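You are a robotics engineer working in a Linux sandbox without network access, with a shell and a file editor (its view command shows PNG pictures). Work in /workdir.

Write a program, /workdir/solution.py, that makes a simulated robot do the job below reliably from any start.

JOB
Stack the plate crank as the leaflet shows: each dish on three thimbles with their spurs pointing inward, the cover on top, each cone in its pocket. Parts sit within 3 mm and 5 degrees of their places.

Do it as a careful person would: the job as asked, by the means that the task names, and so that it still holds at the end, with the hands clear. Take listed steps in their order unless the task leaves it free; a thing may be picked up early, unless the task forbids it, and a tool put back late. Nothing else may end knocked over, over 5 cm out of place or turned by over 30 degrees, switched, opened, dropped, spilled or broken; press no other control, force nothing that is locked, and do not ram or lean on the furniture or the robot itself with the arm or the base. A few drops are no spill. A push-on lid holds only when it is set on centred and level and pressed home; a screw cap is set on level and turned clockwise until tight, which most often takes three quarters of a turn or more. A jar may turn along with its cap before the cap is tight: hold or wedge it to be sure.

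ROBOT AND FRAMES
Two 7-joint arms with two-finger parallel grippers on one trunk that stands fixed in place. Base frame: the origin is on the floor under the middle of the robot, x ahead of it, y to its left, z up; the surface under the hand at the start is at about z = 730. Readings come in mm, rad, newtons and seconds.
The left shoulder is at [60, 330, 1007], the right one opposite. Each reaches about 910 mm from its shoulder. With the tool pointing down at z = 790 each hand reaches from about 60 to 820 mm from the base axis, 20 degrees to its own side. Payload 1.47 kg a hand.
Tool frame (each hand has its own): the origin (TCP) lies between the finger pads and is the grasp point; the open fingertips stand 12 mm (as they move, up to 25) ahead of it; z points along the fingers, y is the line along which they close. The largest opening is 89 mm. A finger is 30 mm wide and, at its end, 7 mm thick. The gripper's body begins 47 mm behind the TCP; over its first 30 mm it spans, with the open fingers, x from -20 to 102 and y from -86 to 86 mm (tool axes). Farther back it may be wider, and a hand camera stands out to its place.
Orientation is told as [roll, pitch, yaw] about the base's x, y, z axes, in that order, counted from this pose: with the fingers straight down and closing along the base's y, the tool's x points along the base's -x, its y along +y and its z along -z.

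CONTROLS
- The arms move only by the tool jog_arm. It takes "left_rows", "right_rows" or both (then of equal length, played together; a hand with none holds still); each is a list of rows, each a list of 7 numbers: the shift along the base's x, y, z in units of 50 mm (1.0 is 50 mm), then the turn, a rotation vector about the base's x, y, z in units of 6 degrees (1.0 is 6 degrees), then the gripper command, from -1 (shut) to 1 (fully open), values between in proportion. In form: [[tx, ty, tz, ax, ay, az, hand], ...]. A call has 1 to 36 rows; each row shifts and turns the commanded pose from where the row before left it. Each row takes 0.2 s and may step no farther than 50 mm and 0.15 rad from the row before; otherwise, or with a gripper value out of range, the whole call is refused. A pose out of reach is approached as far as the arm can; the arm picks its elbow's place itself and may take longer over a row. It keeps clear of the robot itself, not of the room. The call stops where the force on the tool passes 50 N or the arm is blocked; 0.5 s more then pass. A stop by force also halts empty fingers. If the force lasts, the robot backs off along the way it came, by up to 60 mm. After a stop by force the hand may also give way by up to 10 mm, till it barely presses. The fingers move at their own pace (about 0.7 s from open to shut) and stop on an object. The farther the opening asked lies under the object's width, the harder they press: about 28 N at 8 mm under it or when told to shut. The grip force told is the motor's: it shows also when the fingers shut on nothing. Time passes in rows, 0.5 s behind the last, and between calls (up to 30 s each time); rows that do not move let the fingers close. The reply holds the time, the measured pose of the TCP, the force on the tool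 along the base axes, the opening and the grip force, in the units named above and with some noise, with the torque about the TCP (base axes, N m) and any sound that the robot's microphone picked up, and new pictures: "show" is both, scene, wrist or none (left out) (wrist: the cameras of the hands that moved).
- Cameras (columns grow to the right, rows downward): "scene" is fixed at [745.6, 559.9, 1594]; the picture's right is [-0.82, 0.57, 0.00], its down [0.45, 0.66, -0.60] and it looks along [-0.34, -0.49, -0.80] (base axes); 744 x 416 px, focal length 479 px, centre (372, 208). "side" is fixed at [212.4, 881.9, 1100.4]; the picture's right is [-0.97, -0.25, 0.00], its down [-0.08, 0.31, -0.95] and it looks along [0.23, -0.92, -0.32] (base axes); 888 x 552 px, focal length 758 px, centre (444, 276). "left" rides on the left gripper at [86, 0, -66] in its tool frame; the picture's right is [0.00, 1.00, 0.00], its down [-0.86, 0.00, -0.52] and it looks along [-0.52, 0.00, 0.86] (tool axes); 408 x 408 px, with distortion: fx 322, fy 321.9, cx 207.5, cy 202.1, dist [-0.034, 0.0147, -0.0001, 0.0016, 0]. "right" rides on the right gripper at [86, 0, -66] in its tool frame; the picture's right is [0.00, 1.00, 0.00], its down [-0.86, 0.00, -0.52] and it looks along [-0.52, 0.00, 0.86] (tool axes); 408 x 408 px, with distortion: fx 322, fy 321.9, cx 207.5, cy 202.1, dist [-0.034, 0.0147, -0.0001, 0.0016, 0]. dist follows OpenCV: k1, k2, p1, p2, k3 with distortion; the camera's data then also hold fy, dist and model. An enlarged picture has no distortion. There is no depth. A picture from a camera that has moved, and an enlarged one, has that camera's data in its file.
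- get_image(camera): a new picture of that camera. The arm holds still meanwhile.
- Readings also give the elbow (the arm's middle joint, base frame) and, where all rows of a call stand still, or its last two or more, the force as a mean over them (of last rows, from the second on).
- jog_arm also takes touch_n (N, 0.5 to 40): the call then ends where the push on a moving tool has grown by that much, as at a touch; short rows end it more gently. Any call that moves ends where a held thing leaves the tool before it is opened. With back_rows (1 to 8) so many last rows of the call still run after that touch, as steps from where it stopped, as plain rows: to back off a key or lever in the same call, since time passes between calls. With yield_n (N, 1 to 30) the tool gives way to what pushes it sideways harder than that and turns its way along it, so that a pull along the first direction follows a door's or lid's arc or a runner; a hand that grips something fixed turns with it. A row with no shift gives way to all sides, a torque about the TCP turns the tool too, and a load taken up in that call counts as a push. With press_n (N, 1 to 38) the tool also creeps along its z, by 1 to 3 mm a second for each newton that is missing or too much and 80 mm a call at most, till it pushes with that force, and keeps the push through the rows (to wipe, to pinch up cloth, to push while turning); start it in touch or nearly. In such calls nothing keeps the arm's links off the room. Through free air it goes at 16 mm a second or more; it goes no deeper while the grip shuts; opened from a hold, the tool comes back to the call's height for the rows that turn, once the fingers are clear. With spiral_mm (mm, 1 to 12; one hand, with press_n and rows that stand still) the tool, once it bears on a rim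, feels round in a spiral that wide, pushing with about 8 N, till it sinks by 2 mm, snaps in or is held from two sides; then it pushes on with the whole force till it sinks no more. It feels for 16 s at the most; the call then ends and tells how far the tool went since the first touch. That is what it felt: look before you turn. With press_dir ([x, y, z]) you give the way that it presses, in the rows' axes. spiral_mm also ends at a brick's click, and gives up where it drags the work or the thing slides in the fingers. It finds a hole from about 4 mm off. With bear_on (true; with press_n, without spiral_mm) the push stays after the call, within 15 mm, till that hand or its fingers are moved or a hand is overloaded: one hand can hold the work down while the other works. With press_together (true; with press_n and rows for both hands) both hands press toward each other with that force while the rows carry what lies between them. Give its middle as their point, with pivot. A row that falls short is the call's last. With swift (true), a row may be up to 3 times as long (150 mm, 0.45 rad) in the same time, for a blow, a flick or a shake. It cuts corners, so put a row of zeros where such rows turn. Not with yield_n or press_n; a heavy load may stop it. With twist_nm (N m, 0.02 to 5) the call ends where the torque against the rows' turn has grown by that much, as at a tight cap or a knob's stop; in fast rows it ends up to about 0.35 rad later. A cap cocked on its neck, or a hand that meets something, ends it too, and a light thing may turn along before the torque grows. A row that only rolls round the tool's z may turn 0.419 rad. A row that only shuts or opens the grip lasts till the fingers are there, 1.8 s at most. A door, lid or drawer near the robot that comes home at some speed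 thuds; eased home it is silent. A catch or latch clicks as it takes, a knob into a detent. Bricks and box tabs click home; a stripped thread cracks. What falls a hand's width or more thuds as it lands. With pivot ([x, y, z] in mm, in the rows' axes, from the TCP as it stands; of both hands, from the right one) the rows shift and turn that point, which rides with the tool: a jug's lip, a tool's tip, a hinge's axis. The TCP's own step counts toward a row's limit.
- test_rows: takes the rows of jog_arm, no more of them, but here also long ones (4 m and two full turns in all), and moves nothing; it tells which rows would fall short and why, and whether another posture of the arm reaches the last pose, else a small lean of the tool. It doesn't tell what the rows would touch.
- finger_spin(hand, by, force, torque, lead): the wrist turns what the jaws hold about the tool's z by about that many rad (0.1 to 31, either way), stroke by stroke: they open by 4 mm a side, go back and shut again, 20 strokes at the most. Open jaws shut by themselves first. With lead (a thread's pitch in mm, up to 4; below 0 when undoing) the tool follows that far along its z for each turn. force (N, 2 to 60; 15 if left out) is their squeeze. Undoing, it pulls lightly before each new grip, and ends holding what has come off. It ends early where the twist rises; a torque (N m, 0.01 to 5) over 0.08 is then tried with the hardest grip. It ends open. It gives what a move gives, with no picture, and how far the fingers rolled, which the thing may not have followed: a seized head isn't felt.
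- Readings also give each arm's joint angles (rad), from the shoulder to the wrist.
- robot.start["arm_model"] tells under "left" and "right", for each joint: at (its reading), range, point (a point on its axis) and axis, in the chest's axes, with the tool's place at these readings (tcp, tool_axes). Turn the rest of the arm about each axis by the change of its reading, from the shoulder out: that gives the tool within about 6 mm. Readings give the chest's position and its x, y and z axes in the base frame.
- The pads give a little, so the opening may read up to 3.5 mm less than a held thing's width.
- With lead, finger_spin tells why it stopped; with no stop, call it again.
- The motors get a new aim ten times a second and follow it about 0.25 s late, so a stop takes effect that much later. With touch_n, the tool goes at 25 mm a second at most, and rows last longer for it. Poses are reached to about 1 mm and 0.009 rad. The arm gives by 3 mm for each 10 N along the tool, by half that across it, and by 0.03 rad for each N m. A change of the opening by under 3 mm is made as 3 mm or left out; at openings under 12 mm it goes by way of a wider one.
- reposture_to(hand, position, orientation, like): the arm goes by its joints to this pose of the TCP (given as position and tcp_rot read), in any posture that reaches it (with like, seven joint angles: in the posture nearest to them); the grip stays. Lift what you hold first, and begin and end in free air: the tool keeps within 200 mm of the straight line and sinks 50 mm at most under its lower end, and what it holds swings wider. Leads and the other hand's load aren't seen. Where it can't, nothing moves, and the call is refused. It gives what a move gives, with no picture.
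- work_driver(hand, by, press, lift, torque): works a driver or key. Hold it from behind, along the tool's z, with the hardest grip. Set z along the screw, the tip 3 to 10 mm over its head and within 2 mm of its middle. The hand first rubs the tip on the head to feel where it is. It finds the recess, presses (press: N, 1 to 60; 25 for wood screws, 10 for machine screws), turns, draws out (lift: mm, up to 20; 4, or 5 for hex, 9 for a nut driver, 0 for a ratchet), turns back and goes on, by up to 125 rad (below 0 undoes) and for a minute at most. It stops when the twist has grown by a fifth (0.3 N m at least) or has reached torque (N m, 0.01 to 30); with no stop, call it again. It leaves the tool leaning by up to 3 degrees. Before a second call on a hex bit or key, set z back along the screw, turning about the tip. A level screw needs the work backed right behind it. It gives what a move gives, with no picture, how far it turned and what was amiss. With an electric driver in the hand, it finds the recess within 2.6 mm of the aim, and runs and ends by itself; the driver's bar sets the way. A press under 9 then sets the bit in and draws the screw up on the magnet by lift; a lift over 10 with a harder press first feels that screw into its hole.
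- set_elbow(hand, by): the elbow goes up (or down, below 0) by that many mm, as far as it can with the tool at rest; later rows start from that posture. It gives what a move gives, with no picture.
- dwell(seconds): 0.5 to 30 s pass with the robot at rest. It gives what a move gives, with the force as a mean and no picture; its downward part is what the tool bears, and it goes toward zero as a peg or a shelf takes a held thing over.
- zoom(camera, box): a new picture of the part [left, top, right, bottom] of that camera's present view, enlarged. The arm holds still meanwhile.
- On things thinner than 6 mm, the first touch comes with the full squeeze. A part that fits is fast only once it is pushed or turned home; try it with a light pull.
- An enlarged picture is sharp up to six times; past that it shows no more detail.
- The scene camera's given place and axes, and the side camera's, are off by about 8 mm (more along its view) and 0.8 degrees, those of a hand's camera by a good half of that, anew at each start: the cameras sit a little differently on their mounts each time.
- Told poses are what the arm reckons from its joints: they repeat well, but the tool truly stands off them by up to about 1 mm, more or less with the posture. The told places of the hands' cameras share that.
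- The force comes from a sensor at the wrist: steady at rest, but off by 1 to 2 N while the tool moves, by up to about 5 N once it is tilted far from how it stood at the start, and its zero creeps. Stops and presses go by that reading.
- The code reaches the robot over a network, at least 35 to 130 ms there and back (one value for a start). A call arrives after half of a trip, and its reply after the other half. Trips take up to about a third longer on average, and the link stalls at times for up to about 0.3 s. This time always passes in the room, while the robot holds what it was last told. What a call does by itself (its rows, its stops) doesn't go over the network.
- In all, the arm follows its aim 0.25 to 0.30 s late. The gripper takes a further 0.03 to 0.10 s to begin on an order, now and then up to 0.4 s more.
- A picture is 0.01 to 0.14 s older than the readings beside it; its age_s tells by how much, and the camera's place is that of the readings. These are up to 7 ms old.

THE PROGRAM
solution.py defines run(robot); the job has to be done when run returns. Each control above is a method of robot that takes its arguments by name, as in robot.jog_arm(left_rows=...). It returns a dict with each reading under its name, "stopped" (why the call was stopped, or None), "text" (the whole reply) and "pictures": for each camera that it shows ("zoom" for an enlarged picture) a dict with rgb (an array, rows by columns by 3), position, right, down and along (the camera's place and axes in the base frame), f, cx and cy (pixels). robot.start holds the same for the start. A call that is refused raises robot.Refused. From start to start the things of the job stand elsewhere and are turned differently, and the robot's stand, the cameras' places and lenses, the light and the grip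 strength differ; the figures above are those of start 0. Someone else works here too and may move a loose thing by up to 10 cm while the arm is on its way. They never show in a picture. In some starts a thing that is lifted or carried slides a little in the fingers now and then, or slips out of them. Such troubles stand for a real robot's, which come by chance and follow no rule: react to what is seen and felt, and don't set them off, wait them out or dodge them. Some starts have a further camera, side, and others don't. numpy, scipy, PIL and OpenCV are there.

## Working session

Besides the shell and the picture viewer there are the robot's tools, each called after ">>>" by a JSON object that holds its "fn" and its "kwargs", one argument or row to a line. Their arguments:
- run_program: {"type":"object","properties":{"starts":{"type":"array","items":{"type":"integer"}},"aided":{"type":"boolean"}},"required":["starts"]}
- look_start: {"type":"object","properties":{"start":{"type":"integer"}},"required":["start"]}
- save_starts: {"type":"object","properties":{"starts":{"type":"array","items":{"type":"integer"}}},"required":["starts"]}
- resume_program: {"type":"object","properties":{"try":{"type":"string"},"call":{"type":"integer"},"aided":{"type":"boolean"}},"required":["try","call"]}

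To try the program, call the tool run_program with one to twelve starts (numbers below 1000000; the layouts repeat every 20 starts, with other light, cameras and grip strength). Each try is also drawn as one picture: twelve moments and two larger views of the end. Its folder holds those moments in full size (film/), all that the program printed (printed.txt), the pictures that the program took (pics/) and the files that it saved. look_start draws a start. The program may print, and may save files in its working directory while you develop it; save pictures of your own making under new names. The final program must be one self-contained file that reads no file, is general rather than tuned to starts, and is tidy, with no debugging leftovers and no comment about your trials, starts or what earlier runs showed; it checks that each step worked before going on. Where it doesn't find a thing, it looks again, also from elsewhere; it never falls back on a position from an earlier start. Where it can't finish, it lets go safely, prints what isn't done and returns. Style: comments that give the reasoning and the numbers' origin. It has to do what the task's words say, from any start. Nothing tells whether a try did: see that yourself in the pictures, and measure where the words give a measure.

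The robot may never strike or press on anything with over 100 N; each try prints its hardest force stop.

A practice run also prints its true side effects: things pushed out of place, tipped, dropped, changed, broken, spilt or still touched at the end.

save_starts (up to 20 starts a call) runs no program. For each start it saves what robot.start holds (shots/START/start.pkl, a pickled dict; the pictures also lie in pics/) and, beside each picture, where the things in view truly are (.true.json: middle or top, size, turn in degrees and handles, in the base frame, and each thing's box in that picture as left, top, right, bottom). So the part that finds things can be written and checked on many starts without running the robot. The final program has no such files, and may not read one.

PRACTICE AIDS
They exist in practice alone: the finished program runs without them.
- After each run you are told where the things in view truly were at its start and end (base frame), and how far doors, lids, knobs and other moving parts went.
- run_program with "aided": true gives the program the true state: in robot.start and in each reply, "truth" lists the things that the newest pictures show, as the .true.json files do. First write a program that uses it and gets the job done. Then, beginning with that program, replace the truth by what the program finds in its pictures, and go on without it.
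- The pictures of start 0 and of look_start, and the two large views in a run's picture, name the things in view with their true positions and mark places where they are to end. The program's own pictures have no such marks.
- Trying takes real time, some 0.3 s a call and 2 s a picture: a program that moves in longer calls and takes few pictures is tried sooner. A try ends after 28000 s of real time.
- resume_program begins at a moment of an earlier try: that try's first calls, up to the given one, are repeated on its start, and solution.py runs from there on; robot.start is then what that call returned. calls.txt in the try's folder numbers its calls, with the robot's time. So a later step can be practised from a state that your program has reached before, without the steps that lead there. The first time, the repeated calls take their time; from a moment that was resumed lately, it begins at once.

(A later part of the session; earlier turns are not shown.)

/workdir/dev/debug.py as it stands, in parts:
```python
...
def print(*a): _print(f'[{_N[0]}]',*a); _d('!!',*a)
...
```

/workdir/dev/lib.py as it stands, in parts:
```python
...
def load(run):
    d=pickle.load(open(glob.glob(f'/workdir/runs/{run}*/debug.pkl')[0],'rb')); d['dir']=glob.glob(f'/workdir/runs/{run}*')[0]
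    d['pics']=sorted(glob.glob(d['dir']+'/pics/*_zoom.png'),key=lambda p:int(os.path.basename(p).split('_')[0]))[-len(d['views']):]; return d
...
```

>>> {"fn": "run_program", "kwargs": {
  "starts": [170,171,183,186],
  "aided": true
}}

```text
start 170: the program ran to its end; ended at 1225 s after 1072 calls; force stops 0; side effects: none; picture: runs/058_start170/film.png
truly, at the start (base frame, mm): crank base middle [367.0, -41.0, 754.0], turned -91.0 degrees; kiln thimble middle [270.0, -215.0, 761.0], turned -25.0 degrees; kiln thimble middle [488.0, -154.0, 761.0], turned 168.0 degrees; kiln thimble middle [442.0, -174.0, 761.0], turned -165.0 degrees; glazed dish middle [268.0, 301.0, 750.0], turned 54.0 degrees; kiln thimble middle [273.0, -274.0, 761.0], turned 105.0 degrees; kiln thimble middle [332.0, -272.0, 761.0], turned 84.0 degrees; kiln thimble middle [470.0, -263.0, 761.0], turned 29.0 degrees; glazed dish middle [418.0, 148.0, 750.0], turned -91.0 degrees; kiln thimble middle [260.0, -365.0, 761.0], turned 28.0 degrees; kiln thimble middle [322.0, -393.0, 761.0], turned 70.0 degrees; kiln thimble middle [558.0, -329.0, 761.0], turned -128.0 degrees; glazed dish middle [293.0, 150.0, 750.0], turned -91.0 degrees; kiln thimble middle [395.0, -300.0, 761.0], turned 2.0 degrees; kiln thimble middle [562.0, -398.0, 761.0], turned -106.0 degrees; kiln thimble middle [432.0, -363.0, 761.0], turned 112.0 degrees
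truly, at the end (base frame, mm): crank base middle [367.0, -41.0, 754.0], turned -91.0 degrees; kiln thimble middle [358.0, 1.0, 777.0], turned -150.0 degrees; kiln thimble middle [430.0, -42.0, 777.0], turned 90.0 degrees; kiln thimble middle [356.0, -83.0, 777.0], turned -31.0 degrees; glazed dish middle [381.0, -41.0, 775.0], turned -35.0 degrees; kiln thimble middle [358.0, 2.0, 807.0], turned -150.0 degrees; kiln thimble middle [357.0, -83.0, 807.0], turned -30.0 degrees; kiln thimble middle [431.0, -42.0, 807.0], turned 89.0 degrees; glazed dish middle [381.0, -41.0, 805.0], turned -135.0 degrees; kiln thimble middle [358.0, 1.0, 837.0], turned -151.0 degrees; kiln thimble middle [357.0, -84.0, 867.0], turned -31.0 degrees; kiln thimble middle [431.0, -41.0, 867.0], turned 89.0 degrees; glazed dish middle [381.0, -41.0, 835.0], turned -16.0 degrees; kiln thimble middle [357.0, -83.0, 837.0], turned -31.0 degrees; kiln thimble middle [358.0, 2.0, 867.0], turned -150.0 degrees; kiln thimble middle [431.0, -42.0, 837.0], turned 90.0 degrees
DAZZLE right 6.0 0.8030324875048058
[347] Trying again: the left hand ended 9 mm from its goal (out of reach).
[607] Trying again: the left hand ended 11 mm from its goal (out of reach).
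[631] Trying again: the left hand ended 18 mm from its goal (out of reach).
[668] Trying again: the left hand ended 22 mm from its goal (out of reach).
[703] Trying again: the left hand ended 18 mm from its goal (out of reach).
[922] Trying again: the hands have no way to take the cover.
[1066] Stopping: no cover can be found. Not done: cover, orange cone, yellow cone, purple cone

start 171: the program ran to its end; ended at 955 s after 632 calls; force stops 0; side effects: none; picture: runs/058_start171/film.png
truly, at the start (base frame, mm): crank base middle [551.0, -88.0, 754.0], turned 16.0 degrees; kiln thimble middle [444.0, -255.0, 761.0], turned 44.0 degrees; kiln thimble middle [506.0, -250.0, 761.0], turned 133.0 degrees; kiln thimble middle [563.0, -260.0, 761.0], turned -31.0 degrees; glazed dish middle [390.0, 294.0, 750.0], turned 133.0 degrees; kiln thimble middle [400.0, -176.0, 761.0], turned 167.0 degrees; kiln thimble middle [508.0, -323.0, 761.0], turned 144.0 degrees; kiln thimble middle [582.0, -321.0, 761.0], turned 131.0 degrees; glazed dish middle [560.0, 107.0, 750.0], turned -89.0 degrees; kiln thimble middle [460.0, -394.0, 761.0], turned 52.0 degrees; kiln thimble middle [535.0, -400.0, 761.0], turned 11.0 degrees; kiln thimble middle [690.0, -469.0, 761.0], turned -101.0 degrees; glazed dish middle [435.0, 104.0, 750.0], turned -89.0 degrees; kiln thimble middle [386.0, -346.0, 761.0], turned 103.0 degrees; kiln thimble middle [585.0, -412.0, 761.0], turned 127.0 degrees; kiln thimble middle [550.0, -493.0, 761.0], turned 164.0 degrees
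truly, at the end (base frame, mm): crank base middle [551.0, -88.0, 754.0], turned 16.0 degrees; kiln thimble middle [594.0, -87.0, 807.0], turned 76.0 degrees; kiln thimble middle [534.0, -27.0, 777.0], turned -163.0 degrees; kiln thimble middle [513.0, -109.0, 777.0], turned -44.0 degrees; glazed dish middle [547.0, -74.0, 775.0], turned -5.0 degrees; kiln thimble middle [594.0, -86.0, 777.0], turned 76.0 degrees; kiln thimble middle [534.0, -27.0, 807.0], turned -164.0 degrees; kiln thimble middle [513.0, -109.0, 807.0], turned -43.0 degrees; glazed dish middle [546.0, -74.0, 805.0], turned 108.0 degrees; kiln thimble middle [513.0, -109.0, 837.0], turned -44.0 degrees; kiln thimble middle [534.0, -27.0, 837.0], turned -164.0 degrees; kiln thimble middle [513.0, -109.0, 867.0], turned -44.0 degrees; glazed dish middle [547.0, -75.0, 835.0], turned -71.0 degrees; kiln thimble middle [594.0, -87.0, 837.0], turned 77.0 degrees; kiln thimble middle [595.0, -86.0, 867.0], turned 76.0 degrees; kiln thimble middle [534.0, -27.0, 867.0], turned -164.0 degrees
DAZZLE right 6.0 0.7858455882352942
[306] Trying again: the thimble isn't where it was seen.
[627] The crank is stacked.

start 183: the program ran to its end; ended at 112 s after 79 calls; force stops 0; side effects: none; picture: runs/058_start183/film.png
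truly, at the start (base frame, mm): crank base middle [454.0, -104.0, 754.0], turned -7.0 degrees; kiln thimble middle [355.0, -343.0, 761.0], turned 145.0 degrees; kiln thimble middle [374.0, -284.0, 761.0], turned 82.0 degrees; kiln thimble middle [597.0, -171.0, 761.0], turned -117.0 degrees; glazed dish middle [382.0, 233.0, 750.0], turned 90.0 degrees; kiln thimble middle [406.0, -359.0, 761.0], turned -7.0 degrees; kiln thimble middle [476.0, -363.0, 761.0], turned 12.0 degrees; kiln thimble middle [535.0, -302.0, 761.0], turned 143.0 degrees; glazed dish middle [524.0, 59.0, 750.0], turned -91.0 degrees; kiln thimble middle [374.0, -436.0, 761.0], turned 116.0 degrees; kiln thimble middle [506.0, -439.0, 761.0], turned 172.0 degrees; kiln thimble middle [627.0, -540.0, 761.0], turned 152.0 degrees; glazed dish middle [399.0, 62.0, 750.0], turned -91.0 degrees; kiln thimble middle [556.0, -435.0, 761.0], turned 161.0 degrees; kiln thimble middle [662.0, -460.0, 761.0], turned -104.0 degrees; kiln thimble middle [340.0, -515.0, 761.0], turned 163.0 degrees
truly, at the end (base frame, mm): crank base middle [454.0, -104.0, 754.0], turned -7.0 degrees; kiln thimble middle [355.0, -343.0, 761.0], turned 145.0 degrees; kiln thimble middle [374.0, -284.0, 761.0], turned 82.0 degrees; kiln thimble middle [597.0, -171.0, 761.0], turned -117.0 degrees; glazed dish middle [382.0, 233.0, 750.0], turned 90.0 degrees; kiln thimble middle [406.0, -359.0, 761.0], turned -7.0 degrees; kiln thimble middle [476.0, -363.0, 761.0], turned 12.0 degrees; kiln thimble middle [535.0, -302.0, 761.0], turned 143.0 degrees; glazed dish middle [524.0, 59.0, 750.0], turned -91.0 degrees; kiln thimble middle [374.0, -436.0, 761.0], turned 116.0 degrees; kiln thimble middle [506.0, -439.0,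 761.0], turned 172.0 degrees; kiln thimble middle [627.0, -540.0, 761.0], turned 152.0 degrees; glazed dish middle [399.0, 62.0, 750.0], turned -91.0 degrees; kiln thimble middle [556.0, -435.0, 761.0], turned 161.0 degrees; kiln thimble middle [662.0, -460.0, 761.0], turned -104.0 degrees; kiln thimble middle [340.0, -515.0, 761.0], turned 163.0 degrees
DAZZLE right 7.0 0.7398716839677048
[32] Looking again: the left hand ended 47 mm from its goal (out of reach).
[44] Looking again: the left hand ended 20 mm from its goal (out of reach).
[60] Looking again: the left hand ended 26 mm from its goal (out of reach).
[72] Looking again: the left hand ended 21 mm from its goal (out of reach).
[72] Stopping: the base can't be found. Not done: thimble, thimble, thimble, blue dish, thimble, thimble, thimble, green dish, thimble, thimble, thimble, pink dish, thimble, thimble, thimble, white dish, cover, orange cone, yellow cone, purple cone

start 186: the program ran to its end; ended at 118 s after 78 calls; force stops 0; side effects: none; picture: runs/058_start186/film.png
truly, at the start (base frame, mm): crank base middle [417.0, -85.0, 754.0], turned -90.0 degrees; kiln thimble middle [322.0, -270.0, 761.0], turned -113.0 degrees; kiln thimble middle [410.0, -226.0, 761.0], turned -128.0 degrees; kiln thimble middle [481.0, -220.0, 761.0], turned 55.0 degrees; glazed dish middle [327.0, 261.0, 750.0], turned 134.0 degrees; kiln thimble middle [421.0, -328.0, 761.0], turned -107.0 degrees; kiln thimble middle [544.0, -178.0, 761.0], turned -154.0 degrees; kiln thimble middle [495.0, -301.0, 761.0], turned 134.0 degrees; glazed dish middle [590.0, 43.0, 750.0], turned 23.0 degrees; kiln thimble middle [288.0, -433.0, 761.0], turned 153.0 degrees; kiln thimble middle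 [400.0, -408.0, 761.0], turned 79.0 degrees; kiln thimble middle [308.0, -364.0, 761.0], turned 46.0 degrees; glazed dish middle [340.0, 105.0, 750.0], turned -90.0 degrees; kiln thimble middle [323.0, -491.0, 761.0], turned -164.0 degrees; kiln thimble middle [402.0, -465.0, 761.0], turned 115.0 degrees; kiln thimble middle [548.0, -460.0, 761.0], turned 58.0 degrees
truly, at the end (base frame, mm): crank base middle [417.0, -85.0, 754.0], turned -90.0 degrees; kiln thimble middle [322.0, -270.0, 761.0], turned -113.0 degrees; kiln thimble middle [410.0, -226.0, 761.0], turned -128.0 degrees; kiln thimble middle [481.0, -220.0, 761.0], turned 55.0 degrees; glazed dish middle [327.0, 261.0, 750.0], turned 134.0 degrees; kiln thimble middle [421.0, -328.0, 761.0], turned -107.0 degrees; kiln thimble middle [544.0, -178.0, 761.0], turned -154.0 degrees; kiln thimble middle [495.0, -301.0, 761.0], turned 134.0 degrees; glazed dish middle [590.0, 43.0, 750.0], turned 23.0 degrees; kiln thimble middle [288.0, -433.0, 761.0], turned 153.0 degrees; kiln thimble middle [400.0, -408.0, 761.0], turned 79.0 degrees; kiln thimble middle [308.0, -364.0, 761.0], turned 46.0 degrees; glazed dish middle [340.0, 105.0, 750.0], turned -90.0 degrees; kiln thimble middle [323.0, -491.0, 761.0], turned -164.0 degrees; kiln thimble middle [402.0, -465.0, 761.0], turned 115.0 degrees; kiln thimble middle [548.0, -460.0, 761.0], turned 58.0 degrees
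DAZZLE right 6.75 0.8394848135332564
[32] Looking again: the left hand ended 26 mm from its goal (out of reach).
[48] Looking again: the left hand ended 6 mm from its goal (out of reach).
[62] Looking again: the left hand ended 9 mm from its goal (out of reach).
[72] Looking again: the left hand ended 7 mm from its goal (out of reach).
[72] Stopping: the base can't be found. Not done: thimble, thimble, thimble, blue dish, thimble, thimble, thimble, green dish, thimble, thimble, thimble, pink dish, thimble, thimble, thimble, white dish, cover, orange cone, yellow cone, purple cone
```

```bash
cd /workdir && python3 - <<'E'
import pickle,numpy as np
np.set_printoptions(linewidth=250,suppress=True,precision=0)
d=pickle.load(open('/workdir/runs/058_start183/debug.pkl','rb'))
for a in d['arms']: print(np.array(a,float)[:15])
import glob
s=pickle.load(open('/workdir/shots/1000/start.pkl','rb'))
print(np.degrees(s['arm_model']['left']['range']))
E
grep -v "propped" runs/058_start183/debug.txt | cut -c1-250 | head -30
```

```text
[   1.    1.  430.  172. 1067.   46.  358. 1303.   39.  -15.  -14.  116.   -4.   79. -153.]
[   2.    0.  430.  172. 1067.   46.  358. 1303.   39.  -16.  -14.  116.   -4.   79. -153.]
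[   3.    1.  430.  172. 1067.   46.  358. 1303.   39.  -16.  -14.  116.   -4.   79. -153.]
[   4.    0.  430.  172. 1067.   46.  358. 1303.   39.  -16.  -14.  116.   -4.   79. -153.]
[   5.    1.  430.  172. 1067.   46.  358. 1303.   39.  -16.  -14.  116.   -4.   79. -153.]
[   6.    0.  430.  172. 1067.   46.  358. 1303.   39.  -16.  -14.  116.   -4.   79. -153.]
[   7.    0.  380.   66. 1067.   -1.  353. 1297.   30.  -22.   12.  126.   -6.   65.  -47.]
[   8.    0.  331.  -40. 1068.  -33.  311. 1289.   12.  -24.   46.  125.  -10.   56.   63.]
[   9.    1.  331.  -40. 1067.  -11.  325. 1296.   23.  -21.   37.  125.  -17.   57.   68.]
[  10.    0.  331.  -39.  989.    3.  314. 1299.   20.  -17.   41.  134.  -22.   46.   76.]
[  12.    0.  447.  -39.  990.   89.  290. 1301.   12.   -1.   39.  122.  -34.   44.   74.]
[  13.    0.  562.  -38.  990.  176.  277. 1276.   11.   16.   34.  104.  -43.   46.   69.]
[  15.    0.  568. -135.  989.  226.  254. 1242.   14.   30.   39.   89.  -41.   45.   45.]
[  16.    1.  568. -135.  989.  216.  245. 1246.   20.   28.   31.   90.  -35.   43.   42.]
[  17.    0.  574. -231.  990.  259.  207. 1191.   24.   43.   37.   70.  -34.   44.   17.]
[  19.    1.  574. -231.  990.  246.  198. 1199.   29.   41.   27.   71.  -25.   42.   13.]
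[  20.    0.  453. -244.  990.  176.  184. 1239.   47.   29.   17.   83.  -33.   49.   55.]
[  21.    0.  331. -259.  990.  127.  157. 1240.   65.   29.   13.   81.  -39.   68.   90.]
[  23.    0.  278. -239.  990.  114.  261. 1292.   29.    8.   40.  122. -176.   19.  171.]
[  24.    0.  279. -240.  989.  115.  260. 1291.   30.    8.   40.  122. -176.   19.  171.]
[  26.    0.  369. -253.  989.  189.  256. 1265.   14.   23.   50.  111. -165.   18.  150.]
[  27.    1.  369. -253.  989.  174.  247. 1269.   21.   20.   42.  111. -168.   17.  157.]
[  28.    0.  458. -265.  989.  227.  237. 1235.   19.   32.   41.   98. -157.   16.  138.]
[  30.    1.  458. -265.  989.  213.  226. 1240.   25.   30.   34.   97. -161.   14.  146.]
[  31.    0.  458. -178.  989.  180.  152. 1213.   61.   36.  -21.   65. -155.  -46.  103.]
[  32.    0.  458. -139.  988.  244.  125. 1120.   52.   58.  -20.   24. -158.  -80.   87.]
[  33.    0.  422. -163.  988.  174.   73. 1104.   76.   75. -112.   36.  -92.  -92.  175.]
[  34.    0.  420. -162.  985.  167.   68. 1100.   78.   75. -113.   39.  -93.  -92.  175.]
[  36.    0.  428. -155.  985.  162.   62. 1086.   78.   80. -122.   46.  -84.  -95.  175.]
[  37.    0.  431. -152.  985.  156.   60. 1089.   80.   78. -117.   48.  -89.  -92.  175.]
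[  39.    0.  412.  -57.  984.   78.   35. 1039.   95.   89. -125.   92.  -92.  -95.  175.]
[  40.    1.  412.  -57.  985.   78.   35. 1040.   95.   89. -125.   92.  -92.  -95.  175.]
[  41.    0.  410.  -46.  978.   69.   34. 1032.   97.   91. -125.   97.  -92.  -94.  175.]
[  43.    1.  410.  -46.  978.   69.   34. 1032.   97.   91. -125.   96.  -92.  -94.  175.]
[  44.    0.  444.  -80.  978.  240.  119. 1114.   60.   65.  -67.   27. -126.  -96.   93.]
[  45.    0.  375. -150.  976.  112.   47. 1083.   89.   79. -114.   55.  -98.  -95.  175.]
[  46.    1.  375. -150.  977.  112.   47. 1084.   89.   79. -114.   55.  -98.  -95.  175.]
[  47.    0.  374. -149.  976.  108.   46. 1083.   90.   79. -114.   57.  -98.  -94.  175.]
[  49.    1.  374. -149.  977.  109.   46. 1083.   90.   79. -114.   56.  -98.  -94.  175.]
[  50.    0.  378. -146.  976.  106.   44. 1076.   90.   81. -117.   59.  -96.  -95.  175.]
[  51.    1.  378. -146.  976.  106.   44. 1076.   90.   81. -117.   59.  -96.  -95.  175.]
[  52.    0.  380. -143.  976.  101.   43. 1075.   91.   81. -117.   62.  -96.  -94.  175.]
[  54.    1.  380. -143.  976.  102.   43. 1075.   91.   81. -117.   62.  -96.  -94.  175.]
[  55.    0.  360.  -73.  976.   36.   35. 1035.  103.   90. -124.   95.  -96.  -95.  175.]
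[  56.    1.  360.  -74.  976.   37.   35. 1036.  103.   90. -124.   94.  -96.  -95.  175.]
[  57.    0.  356.  -64.  973.   28.   35. 1031.  105.   91. -124.   98.  -96.  -94.  175.]
[  59.    1.  356.  -64.  974.   28.   35. 1032.  105.   91. -124.   98.  -96.  -94.  175.]
[  60.    0.  433.  -85.  972.  236.  115. 1114.   61.   64.  -65.   28. -127.  -96.   84.]
[  61.    0.  403. -150.  972.  155.   61. 1092.   80.   77. -112.   42.  -97.  -94.  176.]
[  62.    0.  402. -150.  972.  147.   58. 1090.   82.   78. -112.   45.  -97.  -94.  176.]
[  64.    0.  410. -144.  972.  142.   54. 1081.   83.   80. -117.   51.  -93.  -95.  175.]
[  65.    0.  413. -141.  971.  140.   53. 1079.   83.   81. -117.   52.  -93.  -94.  175.]
[  67.    0.  396.  -58.  971.   63.   33. 1027.   98.   92. -125.   95.  -92.  -95.  175.]
[  68.    1.  396.  -58.  971.   64.   33. 1027.   98.   92. -125.   95.  -92.  -95.  175.]
[  69.    0.  395.  -57.  970.   61.   33. 1026.   98.   92. -125.   96.  -92.  -95.  175.]
[  71.    1.  395.  -56.  970.   61.   33. 1026.   98.   92. -125.   96.  -92.  -95.  175.]
[  72.    0.  443.  -83.  970.  242.  118. 1109.   59.   66.  -68.   26. -125.  -96.   90.]
[  73.    0.  441.  -82.  980.  238.  118. 1116.   60.   64.  -68.   27. -125.  -96.   90.]
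[  74.    0.  420.   56.  999.  134.  151. 1233.   83.   36.  -71.   85. -147.  -76.   96.]
[  75.    1.  420.   56. 1000.  162.  206. 1258.   60.   23.  -29.   83. -171.  -71.  116.]
[  76.    0.  397.  194.  999.  119.  280. 1294.   74.    7.  -55.  106. -175.  -66.  137.]
[  77.    0.  374.  332. 1000.  104.  249. 1290.   94.   19. -110.  116. -160.  -69.  138.]
[  78.    1.  374.  331. 1000.   99.  267. 1295.   99.   15. -111.  116. -165.  -68.  143.]
[  79.    0.  350.  470. 1000.  175.  260. 1272.   54.   27. -102.  114. -152.  -75.  148.]
[[-175.  175.]
 [-116.  118.]
 [-175.  175.]
 [  -3.  181.]
 [-175.  175.]
 [ -95.  178.]
 [-175.  175.]]
[29 40s]   find_one v0 base q0.47 L5487 (458.0,-91.9,753.9) y-97.0 t0.0 d(-4.0,0.1,-0.1|0.0,0.0,3.0)
[32 48s] !! Looking again: the left hand ended 47 mm from its goal (out of reach).
[42 59s]   find_one v6 base q0.47 L4631 (459.1,-94.2,742.0) y-97.3 t0.0 d(1.1,-2.2,0.0|-0.0,-0.0,-2.3)
[44 66s] !! Looking again: the left hand ended 20 mm from its goal (out of reach).
[58 78s]   find_one v9 base q0.46 L4635 (457.3,-94.0,742.1) y-96.8 t0.0 d(-0.7,-2.0,0.1|-0.0,0.0,-1.8)
[60 85s] !! Looking again: the left hand ended 26 mm from its goal (out of reach).
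[70 94s]   find_one v12 base q0.47 L4842 (460.3,-94.6,742.0) y-97.2 t0.0 d(2.3,-2.6,0.0|-0.0,-0.0,-2.2)
[72 101s] !! Looking again: the left hand ended 21 mm from its goal (out of reach).
[72 101s] !! Stopping: the base can't be found. Not done: thimble, thimble, thimble, blue dish, thimble, thimble, thimble, green dish, thimble, thimble, thimble, pink dish, thimble, thimble, thimble, white dish, cover, orange cone, yellow cone, purpl
```

```bash
cd /workdir && grep "plan \|!!\|sight\|short" runs/058_start170/debug.txt | cut -c1-200 | sed -n 1,140p
```

```text
[106 163s] short row 5, 6, 7, 8, 9, 10, 11, 12 (row 5: the arm is stretched; short by 73.0 mm and 0.262 rad; another posture of the arm reaches the last pose)
[107 163s] short row 5, 6, 7, 8 (row 5: the arm is stretched; short by 73.0 mm and 0.262 rad; another posture of the arm reaches the last pose)
[108 163s] short row 5, 6, 7, 8, 9, 10, 11, 12, 13, 14, 15, 16 (row 5: joint 6 at its end (1 is at the shoulder); short by 72.0 mm and 0.192 rad; another posture of the arm reaches the la
[109 163s] short row 5, 6, 7, 8 (row 5: joint 6 at its end (1 is at the shoulder); short by 72.0 mm and 0.192 rad; another posture of the arm reaches the last pose)
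[110 163s] short row 5, 6, 7, 8, 9, 10, 11, 12, 13, 14, 15, 16 (row 5: the arm is stretched; short by 73.0 mm and 0.227 rad; another posture of the arm reaches the last pose)
[111 163s] short row 5, 6, 7, 8 (row 5: the arm is stretched; short by 73.0 mm and 0.227 rad; another posture of the arm reaches the last pose)
[112 163s] short row 4, 5, 6, 7, 8, 9, 10, 11, 12, 13, 14, 15 (row 4: joint 6 at its end (1 is at the shoulder); short by 73.0 mm and 0.157 rad; another posture of the arm reaches the las
[113 163s] short row 4, 5, 6, 7 (row 4: joint 6 at its end (1 is at the shoulder); short by 73.0 mm and 0.157 rad; another posture of the arm reaches the last pose)
[114 163s] short row 5, 6, 7, 8, 9, 10, 11, 12, 13, 14, 15, 16 (row 5: joint 6 at its end (1 is at the shoulder); short by 66.0 mm and 0.227 rad; another posture of the arm reaches the la
[115 163s] short row 5, 6, 7, 8 (row 5: joint 6 at its end (1 is at the shoulder); short by 66.0 mm and 0.227 rad; another posture of the arm reaches the last pose)
[116 163s] short row 5, 6, 7, 8, 9, 10, 11, 12, 13, 14, 15, 16 (row 5: joint 6 at its end (1 is at the shoulder); short by 85.0 mm and 0.262 rad; another posture of the arm reaches the la
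[117 163s] short row 5, 6, 7, 8 (row 5: joint 6 at its end (1 is at the shoulder); short by 85.0 mm and 0.262 rad; another posture of the arm reaches the last pose)
[118 163s] short row 5, 6, 7, 8, 9, 10, 11 (row 5: joint 6 at its end (1 is at the shoulder); short by 86.0 mm and 0.297 rad; another posture of the arm reaches the last pose)
[119 163s] short row 5, 6, 7, 8 (row 5: joint 6 at its end (1 is at the shoulder); short by 86.0 mm and 0.297 rad; another posture of the arm reaches the last pose)
[120 163s] plan thimble (439.1,-166.9,742.6) y-72.3 t0.0 right cost 6.5 to (351.9,-91.3,758.0) y59.7 t0.0 L0/0 w22 az60 lean0 at[ 0.  0. 37.] tw -36/80 0.7s
[125 170s]   sight v19 thimble q0.69 (439.5,-165.2,742.1) y-75.3 t0.0 d(0.4,1.7,0.1|-0.0,0.0,-3.0) n18
[144 201s] short row 3, 4, 5, 6, 7, 8, 9, 10 (row 3: joint 6, 7 at its end (1 is at the shoulder); short by 94.0 mm and 0.07 rad; another posture of the arm reaches the last pose)
[145 201s] short row 3, 4, 5, 6 (row 3: joint 6, 7 at its end (1 is at the shoulder); short by 94.0 mm and 0.07 rad; another posture of the arm reaches the last pose)
[146 201s] short row 3, 4, 5, 6, 7, 8, 9, 10 (row 3: joint 6, 7 at its end (1 is at the shoulder); short by 101.0 mm and 0.035 rad; another posture of the arm reaches the last pose)
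[147 201s] short row 3, 4, 5, 6 (row 3: joint 6, 7 at its end (1 is at the shoulder); short by 101.0 mm and 0.035 rad; another posture of the arm reaches the last pose)
[148 201s] short row 3, 4, 5, 6, 7, 8, 9, 10 (row 3: joint 6 at its end (1 is at the shoulder); short by 93.0 mm and 0.122 rad; another posture of the arm reaches the last pose)
[149 201s] short row 3, 4, 5, 6 (row 3: joint 6 at its end (1 is at the shoulder); short by 93.0 mm and 0.122 rad; another posture of the arm reaches the last pose)
[150 201s] short row 4, 5, 6, 7, 8, 9, 10, 11 (row 4: joint 6 at its end (1 is at the shoulder); short by 92.0 mm and 0.14 rad; another posture of the arm reaches the last pose)
[151 201s] short row 4, 5, 6, 7 (row 4: joint 6 at its end (1 is at the shoulder); short by 92.0 mm and 0.14 rad; another posture of the arm reaches the last pose)
[152 201s] short row 3, 4, 7, 8 (row 3: the arm is stretched; short by 7.0 mm and 0.0 rad; another posture of the arm reaches the last pose)
[153 201s] short row 3, 4 (row 3: the arm is stretched; short by 7.0 mm and 0.0 rad; another posture of the arm reaches the last pose)
[154 201s] short row 3, 4, 5, 6, 7, 8 (row 3: joint 7 at its end (1 is at the shoulder); short by 28.0 mm and 0.017 rad; another posture of the arm reaches the last pose)
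[155 201s] short row 3, 4, 5, 6 (row 3: joint 7 at its end (1 is at the shoulder); short by 28.0 mm and 0.017 rad; another posture of the arm reaches the last pose)
[156 201s] short row 3, 4, 7, 8 (row 3: the arm is stretched; short by 8.0 mm and 0.017 rad; another posture of the arm reaches the last pose)
[157 201s] short row 3, 4 (row 3: the arm is stretched; short by 8.0 mm and 0.017 rad; another posture of the arm reaches the last pose)
[158 201s] short row 4, 5, 6, 7, 8, 9, 10, 11 (row 4: joint 6 at its end (1 is at the shoulder); short by 91.0 mm and 0.175 rad; another posture of the arm reaches the last pose)
[159 201s] short row 4, 5, 6, 7 (row 4: joint 6 at its end (1 is at the shoulder); short by 91.0 mm and 0.175 rad; another posture of the arm reaches the last pose)
[160 201s] short row 4, 5, 6, 8, 9, 10 (row 4: the arm is stretched; short by 11.0 mm and 0.017 rad; another posture of the arm reaches the last pose)
[161 201s] short row 4, 5, 6 (row 4: the arm is stretched; short by 11.0 mm and 0.017 rad; another posture of the arm reaches the last pose)
[162 201s] plan thimble (489.1,-146.2,742.4) y-101.5 t0.0 right cost 7.3 to (439.2,-41.6,758.0) y179.7 t0.0 L0/0 w22 az75 lean0 at[ 0.  0. 37.] tw -50/-143 0.6s
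[167 208s]   sight v22 thimble q0.65 (489.6,-145.0,742.2) y-101.5 t0.0 d(0.5,1.2,0.2|-0.0,-0.0,-0.0) n18
[185 234s] short row 7, 8, 9, 10, 11, 12, 13, 18, 19, 20, 21 (row 7: the arm is stretched; short by 32.0 mm and 0.157 rad; another posture of the arm reaches the last pose)
[186 234s] short row 7, 8, 9, 10 (row 7: the arm is stretched; short by 32.0 mm and 0.157 rad; another posture of the arm reaches the last pose)
[187 234s] short row 2, 3, 4, 5, 6, 7, 8 (row 2: joint 6, 7 at its end (1 is at the shoulder); short by 276.0 mm and 0.227 rad; another posture of the arm reaches the last pose)
[188 234s] short row 2, 3, 4, 5 (row 2: joint 6, 7 at its end (1 is at the shoulder); short by 276.0 mm and 0.227 rad; another posture of the arm reaches the last pose)
[189 234s] short row 2, 3, 4, 5, 6, 7, 8 (row 2: joint 6, 7 at its end (1 is at the shoulder); short by 233.0 mm and 0.105 rad; another posture of the arm reaches the last pose)
[190 234s] short row 2, 3, 4, 5 (row 2: joint 6, 7 at its end (1 is at the shoulder); short by 233.0 mm and 0.105 rad; another posture of the arm reaches the last pose)
[191 234s] short row 2, 3, 4, 5, 6, 7, 8 (row 2: joint 6, 7 at its end (1 is at the shoulder); short by 279.0 mm and 0.244 rad; another posture of the arm reaches the last pose)
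[192 234s] short row 2, 3, 4, 5 (row 2: joint 6, 7 at its end (1 is at the shoulder); short by 279.0 mm and 0.244 rad; another posture of the arm reaches the last pose)
[193 234s] short row 2, 3, 4, 5, 6, 7, 8 (row 2: joint 6, 7 at its end (1 is at the shoulder); short by 183.0 mm and 0.0 rad; another posture of the arm reaches the last pose)
[194 234s] short row 2, 3, 4, 5 (row 2: joint 6, 7 at its end (1 is at the shoulder); short by 183.0 mm and 0.0 rad; another posture of the arm reaches the last pose)
[195 234s] plan thimble (266.0,-225.5,742.0) y66.6 t0.0 right cost 6.1 to (352.5,9.1,758.0) y-60.3 t0.0 L0/0 w22 az60 lean0 at[ 0.  0. 37.] tw 100/-50 0.5s
[201 245s]   sight v25 thimble q0.76 (265.2,-223.7,742.2) y65.1 t0.0 d(-0.9,1.7,0.2|-0.0,-0.0,-1.5) n18
[221 274s] short row 8, 9, 10, 11 (row 8: joint 6, 7 at its end (1 is at the shoulder); short by 133.0 mm and 0.279 rad; another posture of the arm reaches the last pose)
[223 274s] plan blue dish (268.8,300.0,742.4) y-0.0 t0.1 left cost 2.2 to (381.2,-41.2,767.0) y179.7 t0.0 L0/0 w8 az90 lean0 at[41.  0. 32.] tw 19/-37 0.3s
[229 281s]   sight v28 blue dish q0.93 (267.0,301.8,741.8) y-90.0 t0.1 d(-1.9,1.9,-0.2|-0.0,-0.1,-0.0) n1
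[248 309s] short row 3, 4, 5, 7, 8, 9, 13, 14, 15, 16, 17 (row 3: the arm is stretched; short by 16.0 mm and 0.122 rad; another posture of the arm reaches the last pose)
[249 309s] short row 3, 4, 5 (row 3: the arm is stretched; short by 16.0 mm and 0.122 rad; another posture of the arm reaches the last pose)
[250 309s] short row 13, 14, 15, 16, 17 (row 13: joint 6, 7 at its end (1 is at the shoulder); short by 4.0 mm and 0.122 rad; another posture of the arm reaches the last pose)
[258 319s] plan thimble (339.4,-274.1,741.7) y175.7 t0.1 right cost 6.9 to (351.9,-91.3,788.0) y59.7 t0.0 L0/0 w22 az-75 lean0 at[ 0.  0. 37.] tw 89/-55 0.2s
[263 327s]   sight v31 thimble q0.75 (340.5,-272.8,742.3) y174.3 t0.0 d(1.1,1.3,0.3|0.0,-0.0,-1.4) n18
[282 354s] short row 7, 8, 9, 10, 11, 12, 13, 14 (row 7: the arm is stretched; short by 67.0 mm and 0.262 rad; another posture of the arm reaches the last pose)
[283 354s] short row 7, 8, 9, 10 (row 7: the arm is stretched; short by 67.0 mm and 0.262 rad; another posture of the arm reaches the last pose)
[284 354s] plan thimble (473.1,-272.9,742.2) y112.8 t0.0 right cost 6.1 to (439.2,-41.6,788.0) y179.7 t0.0 L0/0 w22 az-60 lean0 at[ 0.  0. 37.] tw 45/82 0.1s
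[288 360s]   sight v34 thimble q0.60 (473.7,-270.9,742.1) y118.9 t0.0 d(0.6,2.0,0.1|-0.0,0.0,6.1) n18
[307 388s] short row 5, 6, 7, 8, 9, 10 (row 5: the arm is stretched; short by 22.0 mm and 0.035 rad; another posture of the arm reaches the last pose)
[308 388s] short row 5, 6, 7, 8 (row 5: the arm is stretched; short by 22.0 mm and 0.035 rad; another posture of the arm reaches the last pose)
[309 388s] short row 5, 6, 7, 8, 9, 10, 11 (row 5: the arm is stretched; short by 38.0 mm and 0.07 rad; another posture of the arm reaches the last pose)
[310 388s] short row 5, 6, 7, 8 (row 5: the arm is stretched; short by 38.0 mm and 0.07 rad; another posture of the arm reaches the last pose)
[311 388s] short row 4, 5, 8, 9, 12, 13, 14, 15 (row 4: the arm is stretched; short by 11.0 mm and 0.017 rad; another posture of the arm reaches the last pose)
[312 388s] short row 4, 5 (row 4: the arm is stretched; short by 11.0 mm and 0.017 rad; another posture of the arm reaches the last pose)
[313 388s] short row 5, 6, 7, 8, 9, 10, 11 (row 5: the arm is stretched; short by 58.0 mm and 0.14 rad; another posture of the arm reaches the last pose)
[314 388s] short row 5, 6, 7, 8 (row 5: the arm is stretched; short by 58.0 mm and 0.14 rad; another posture of the arm reaches the last pose)
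[315 388s] short row 6, 7, 8, 9, 10, 11, 12 (row 6: joint 6 at its end (1 is at the shoulder); short by 79.0 mm and 0.209 rad; another posture of the arm reaches the last pose)
[316 388s] short row 6, 7, 8, 9 (row 6: joint 6 at its end (1 is at the shoulder); short by 79.0 mm and 0.209 rad; another posture of the arm reaches the last pose)
[317 388s] plan thimble (280.5,-273.3,741.6) y-162.9 t0.1 right cost 6.2 to (352.5,9.1,788.0) y-60.3 t0.0 L0/0 w22 az75 lean0 at[ 0.  0. 37.] tw -102/-35 0.3s
[322 395s]   sight v37 thimble q0.68 (282.0,-271.9,742.0) y-164.7 t0.0 d(1.5,1.4,0.0|-0.0,-0.0,-1.8) n18
[342 424s] short row 1, 2, 3, 4, 5, 6, 7 (row 1: joint 6, 7 at its end (1 is at the shoulder); short by 25.0 mm and 0.035 rad; another posture of the arm reaches the last pose)
[343 424s] short row 1, 2, 3, 4 (row 1: joint 6, 7 at its end (1 is at the shoulder); short by 25.0 mm and 0.035 rad; another posture of the arm reaches the last pose)
[344 424s] plan green dish (416.8,146.3,742.1) y-0.0 t0.1 left cost 2.3 to (381.2,-41.2,797.0) y59.7 t0.0 L0/0 w8 az-90 lean0 at[41.  0. 32.] tw 54/14 0.6s
[347 429s] !! Trying again: the left hand ended 9 mm from its goal (out of reach).
[365 442s] plan green dish (416.8,146.3,742.1) y120.0 t0.1 left cost 1.0 to (381.2,-41.2,797.0) y179.7 t0.0 L0/0 w8 az90 lean0 at[41.  0. 32.] tw -12/-37 0.2s
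[370 465s]   sight v43 green dish q0.91 (418.1,148.7,741.9) y-135.0 t0.0 d(1.3,2.5,-0.1|0.0,-0.0,-0.0) n1
[392 497s] plan thimble (394.4,-310.3,741.0) y89.4 t0.1 right cost 6.8 to (351.9,-91.3,818.0) y59.7 t0.0 L0/0 w22 az-60 lean0 at[ 0.  0. 37.] tw 26/-40 0.1s
[396 502s]   sight v46 thimble q0.62 (395.2,-308.6,741.9) y91.9 t0.0 d(0.8,1.7,-0.1|-0.0,0.0,2.5) n18
[411 522s] plan thimble (439.3,-361.7,741.2) y-157.1 t0.1 right cost 6.9 to (439.2,-41.6,818.0) y179.7 t0.0 L0/0 w22 az-75 lean0 at[ 0.  0. 37.] tw 133/67 0.0s
[416 530s]   sight v49 thimble q0.74 (440.5,-359.6,742.2) y-157.5 t0.0 d(1.2,2.2,0.2|-0.0,0.0,-0.4) n18
[431 551s] plan thimble (263.1,-375.0,741.4) y119.1 t0.1 right cost 8.8 to (352.5,9.1,818.0) y-60.3 t0.0 L15/15 w22 az-30 lean15 at[-6.  3. 40.] tw 103/-140 0.0s
[438 560s]   sight v52 thimble q0.77 (264.3,-373.0,742.3) y117.8 t0.0 d(1.2,2.0,0.3|-0.0,-0.0,-1.3) n18
[461 596s] plan pink dish (296.9,146.9,741.9) y0.0 t0.1 left cost 1.7 to (381.2,-41.2,827.0) y59.7 t0.0 L0/0 w8 az-90 lean0 at[41.  0. 32.] tw -70/14 0.3s
[467 605s]   sight v55 pink dish q0.91 (293.5,149.4,742.0) y-15.0 t0.3 d(-3.3,2.4,-0.0|0.3,0.1,-0.0) n1
[491 640s] plan thimble (329.9,-398.7,741.7) y161.6 t0.0 right cost 6.9 to (351.9,-91.3,848.0) y59.7 t0.0 L0/0 w22 az-75 lean0 at[ 0.  0. 37.] tw 101/-55 0.1s
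[496 647s]   sight v58 thimble q0.78 (329.4,-396.7,742.2) y160.1 t0.0 d(-0.5,2.0,0.2|-0.0,-0.0,-1.5) n18
[513 671s] plan thimble (550.1,-326.2,740.3) y-71.2 t0.1 right cost 6.5 to (439.2,-41.6,848.0) y179.7 t0.0 L0/0 w22 az-45 lean0 at[ 0.  0. 37.] tw -117/97 0.1s
[519 680s]   sight v61 thimble q0.63 (551.1,-324.5,742.0) y-37.5 t0.0 d(1.0,1.7,-0.0|0.0,0.0,33.7) n18
[520 680s] plan thimble (551.1,-324.5,742.0) y-37.5 t0.0 right cost 6.1 to (439.2,-41.6,848.0) y179.7 t0.0 L0/0 w22 az-60 lean0 at[ 0.  0. 37.] tw -98/82 0.0s
[524 684s]   sight v62 thimble q0.70 (551.4,-324.3,742.0) y-37.6 t0.0 d(0.3,0.2,0.0|-0.0,0.0,-0.1) n18
[539 708s] plan thimble (552.5,-398.7,740.7) y78.2 t0.0 right cost 6.7 to (352.5,9.1,848.0) y-60.3 t0.0 L0/0 w22 az30 lean0 at[ 0.  0. 37.] tw 116/-80 0.1s
[545 715s]   sight v65 thimble q0.65 (552.7,-396.3,742.1) y-62.8 t0.0 d(0.2,2.4,0.1|0.0,-0.0,-140.9) n18
[546 715s] plan thimble (552.7,-396.3,742.1) y-62.8 t0.0 right cost 6.1 to (352.5,9.1,848.0) y-60.3 t0.0 L0/0 w22 az60 lean0 at[ 0.  0. 37.] tw 5/-50 0.0s
[550 721s]   sight v66 thimble q0.58 (553.0,-396.3,742.1) y-16.3 t0.1 d(0.3,0.0,0.1|-0.1,-0.0,46.5) n18
[551 721s] plan thimble (553.0,-396.3,742.1) y-16.3 t0.1 right cost 6.1 to (352.5,9.1,848.0) y-60.3 t0.0 L0/0 w22 az60 lean0 at[ 0.  0. 37.] tw 51/-50 0.0s
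[555 726s]   sight v67 thimble q0.58 (553.0,-396.3,742.2) y-16.6 t0.1 d(-0.0,-0.0,0.2|-0.0,-0.1,-0.3) n18
[576 756s] short row 2, 3, 4, 5, 6, 7, 8 (row 2: joint 6, 7 at its end (1 is at the shoulder); short by 28.0 mm and 0.192 rad; another posture of the arm reaches the last pose)
[577 756s] short row 2, 3, 4, 5 (row 2: joint 6, 7 at its end (1 is at the shoulder); short by 28.0 mm and 0.192 rad; another posture of the arm reaches the last pose)
[578 756s] plan white dish (421.9,369.8,741.0) y0.0 t0.7 left cost 2.4 to (381.2,-41.2,857.0) y179.7 t0.0 L1/0 w8 az90 lean0 at[41.  0. 32.] tw -80/-37 0.4s
[583 763s]   sight v70 white dish q0.86 (422.1,372.6,741.8) y-165.0 t0.3 d(0.2,2.7,0.8|0.2,-0.8,0.0) n1
[604 792s] plan cover (590.3,333.0,737.0) y47.7 t5.5 left cost 1.5 to (381.2,-41.2,878.0) y59.7 t0.0 L6/0 w25.5 az-135 lean0 at[ 0.  0. 36.] tw -88/-26 0.1s
[607 798s] !! Trying again: the left hand ended 11 mm from its goal (out of reach).
[621 810s] short row 1, 2, 3, 4, 5, 6, 7, 8, 9, 10 (row 1: joint 6, 7 at its end (1 is at the shoulder); short by 86.0 mm and 0.349 rad; another posture of the arm reaches the last pose)
[622 810s] short row 1, 2, 3, 4, 5, 6 (row 1: joint 6, 7 at its end (1 is at the shoulder); short by 86.0 mm and 0.349 rad; another posture of the arm reaches the last pose)
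[623 810s] short row 1, 2, 3, 4, 5, 6, 7, 8, 9, 10 (row 1: joint 6, 7 at its end (1 is at the shoulder); short by 99.0 mm and 0.471 rad; another posture of the arm reaches the last pose)
[624 810s] short row 1, 2, 3, 4, 5, 6 (row 1: joint 6, 7 at its end (1 is at the shoulder); short by 99.0 mm and 0.471 rad; another posture of the arm reaches the last pose)
[625 810s] plan cover (590.3,333.0,737.0) y47.7 t5.5 left cost 3.2 to (381.2,-41.2,878.0) y59.7 t0.0 L16/15 w25.5 az-135 lean15 at[ 5.  5. 39.] tw -88/-27 0.3s
[631 828s] !! Trying again: the left hand ended 18 mm from its goal (out of reach).
[646 842s] short row 1, 2, 3, 4, 5, 6, 7, 8, 9, 10 (row 1: joint 6, 7 at its end (1 is at the shoulder); short by 86.0 mm and 0.349 rad; another posture of the arm reaches the last pose)
[647 842s] short row 1, 2, 3, 4, 5, 6 (row 1: joint 6, 7 at its end (1 is at the shoulder); short by 86.0 mm and 0.349 rad; another posture of the arm reaches the last pose)
[648 842s] short row 1, 2, 3, 4, 5, 6, 7, 8, 9, 10 (row 1: joint 6, 7 at its end (1 is at the shoulder); short by 99.0 mm and 0.471 rad; another posture of the arm reaches the last pose)
[649 842s] short row 1, 2, 3, 4, 5, 6 (row 1: joint 6, 7 at its end (1 is at the shoulder); short by 99.0 mm and 0.471 rad; another posture of the arm reaches the last pose)
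[650 842s] short row 1, 2, 3, 4, 5, 6, 7, 8, 9, 10 (row 1: joint 6, 7 at its end (1 is at the shoulder); short by 20.0 mm and 0.105 rad; another posture of the arm reaches the last pose)
[651 842s] short row 1, 2, 3, 4, 5, 6 (row 1: joint 6, 7 at its end (1 is at the shoulder); short by 20.0 mm and 0.105 rad; another posture of the arm reaches the last pose)
[652 842s] short row 1, 2, 3, 4, 5, 6, 7, 8, 9, 10, 11, 12 (row 1: the arm would meet the robot's body; short by 123.0 mm and 0.611 rad; another posture of the arm reaches the last pose)
[653 842s] short row 1, 2, 3, 4, 5, 6, 7 (row 1: the arm would meet the robot's body; short by 123.0 mm and 0.611 rad; another posture of the arm reaches the last pose)
[654 842s] short row 2, 3, 4, 5, 6, 7, 8, 9, 10, 11, 12, 13, 14 (row 2: joint 6, 7 at its end (1 is at the shoulder); short by 108.0 mm and 0.401 rad; another posture of the arm reaches t
[655 842s] short row 2, 3, 4, 5, 6 (row 2: joint 6, 7 at its end (1 is at the shoulder); short by 108.0 mm and 0.401 rad; another posture of the arm reaches the last pose)
[656 842s] short row 2, 3, 4, 5, 6, 7, 8, 9, 10, 11, 12, 13, 14 (row 2: joint 6, 7 at its end (1 is at the shoulder); short by 36.0 mm and 0.122 rad; another posture of the arm reaches th
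[657 842s] short row 2, 3, 4, 5, 6 (row 2: joint 6, 7 at its end (1 is at the shoulder); short by 36.0 mm and 0.122 rad; another posture of the arm reaches the last pose)
[658 842s] short row 3, 4, 5, 6, 7, 8, 9, 12, 13, 14, 15 (row 3: joint 6 at its end (1 is at the shoulder); short by 26.0 mm and 0.105 rad; another posture of the arm reaches the last pos
[659 842s] short row 3, 4, 5, 6 (row 3: joint 6 at its end (1 is at the shoulder); short by 26.0 mm and 0.105 rad; another posture of the arm reaches the last pose)
[660 842s] short row 1, 2, 3, 4, 5, 6, 7, 8, 9, 10, 11, 12, 15, 16 (row 1: the arm would meet the robot's body; short by 123.0 mm and 0.681 rad; another posture of the arm reaches the las
[661 842s] short row 1, 2, 3, 4, 5, 6, 7 (row 1: the arm would meet the robot's body; short by 123.0 mm and 0.681 rad; another posture of the arm reaches the last pose)
[662 842s] plan cover (590.3,333.0,737.0) y47.7 t5.5 left cost 9.3 to (381.2,-41.2,878.0) y59.7 t0.0 L6/0 w25.5 az-135 lean0 at[ 0.  0. 36.] tw -88/-26 0.5s
[668 861s] !! Trying again: the left hand ended 22 mm from its goal (out of reach).
[681 871s] short row 1, 2, 3, 4, 5, 6, 7, 8, 9, 10 (row 1: joint 6, 7 at its end (1 is at the shoulder); short by 87.0 mm and 0.349 rad; another posture of the arm reaches the last pose)
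[682 871s] short row 1, 2, 3, 4, 5, 6 (row 1: joint 6, 7 at its end (1 is at the shoulder); short by 87.0 mm and 0.349 rad; another posture of the arm reaches the last pose)
[683 871s] short row 1, 2, 3, 4, 5, 6, 7, 8, 9, 10 (row 1: joint 6, 7 at its end (1 is at the shoulder); short by 99.0 mm and 0.471 rad; another posture of the arm reaches the last pose)
[684 871s] short row 1, 2, 3, 4, 5, 6 (row 1: joint 6, 7 at its end (1 is at the shoulder); short by 99.0 mm and 0.471 rad; another posture of the arm reaches the last pose)
[685 871s] short row 1, 2, 3, 4, 5, 6, 7, 8, 9, 10 (row 1: joint 6, 7 at its end (1 is at the shoulder); short by 20.0 mm and 0.105 rad; another posture of the arm reaches the last pose)
[686 871s] short row 1, 2, 3, 4, 5, 6 (row 1: joint 6, 7 at its end (1 is at the shoulder); short by 20.0 mm and 0.105 rad; another posture of the arm reaches the last pose)
[687 871s] short row 1, 2, 3, 4, 5, 6, 7, 8, 9, 10, 11, 12 (row 1: the arm would meet the robot's body; short by 123.0 mm and 0.628 rad; another posture of the arm reaches the last pose)
[688 871s] short row 1, 2, 3, 4, 5, 6, 7 (row 1: the arm would meet the robot's body; short by 123.0 mm and 0.628 rad; another posture of the arm reaches the last pose)
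[689 871s] short row 2, 3, 4, 5, 6, 7, 8, 9, 10, 11, 12, 13, 14 (row 2: joint 6, 7 at its end (1 is at the shoulder); short by 107.0 mm and 0.401 rad; another posture of the arm reaches t
[690 871s] short row 2, 3, 4, 5, 6 (row 2: joint 6, 7 at its end (1 is at the shoulder); short by 107.0 mm and 0.401 rad; another posture of the arm reaches the last pose)
[691 871s] short row 2, 3, 4, 5, 6, 7, 8, 9, 10, 11, 12, 13, 14 (row 2: joint 6, 7 at its end (1 is at the shoulder); short by 37.0 mm and 0.122 rad; another posture of the arm reaches th
[692 871s] short row 2, 3, 4, 5, 6 (row 2: joint 6, 7 at its end (1 is at the shoulder); short by 37.0 mm and 0.122 rad; another posture of the arm reaches the last pose)
```

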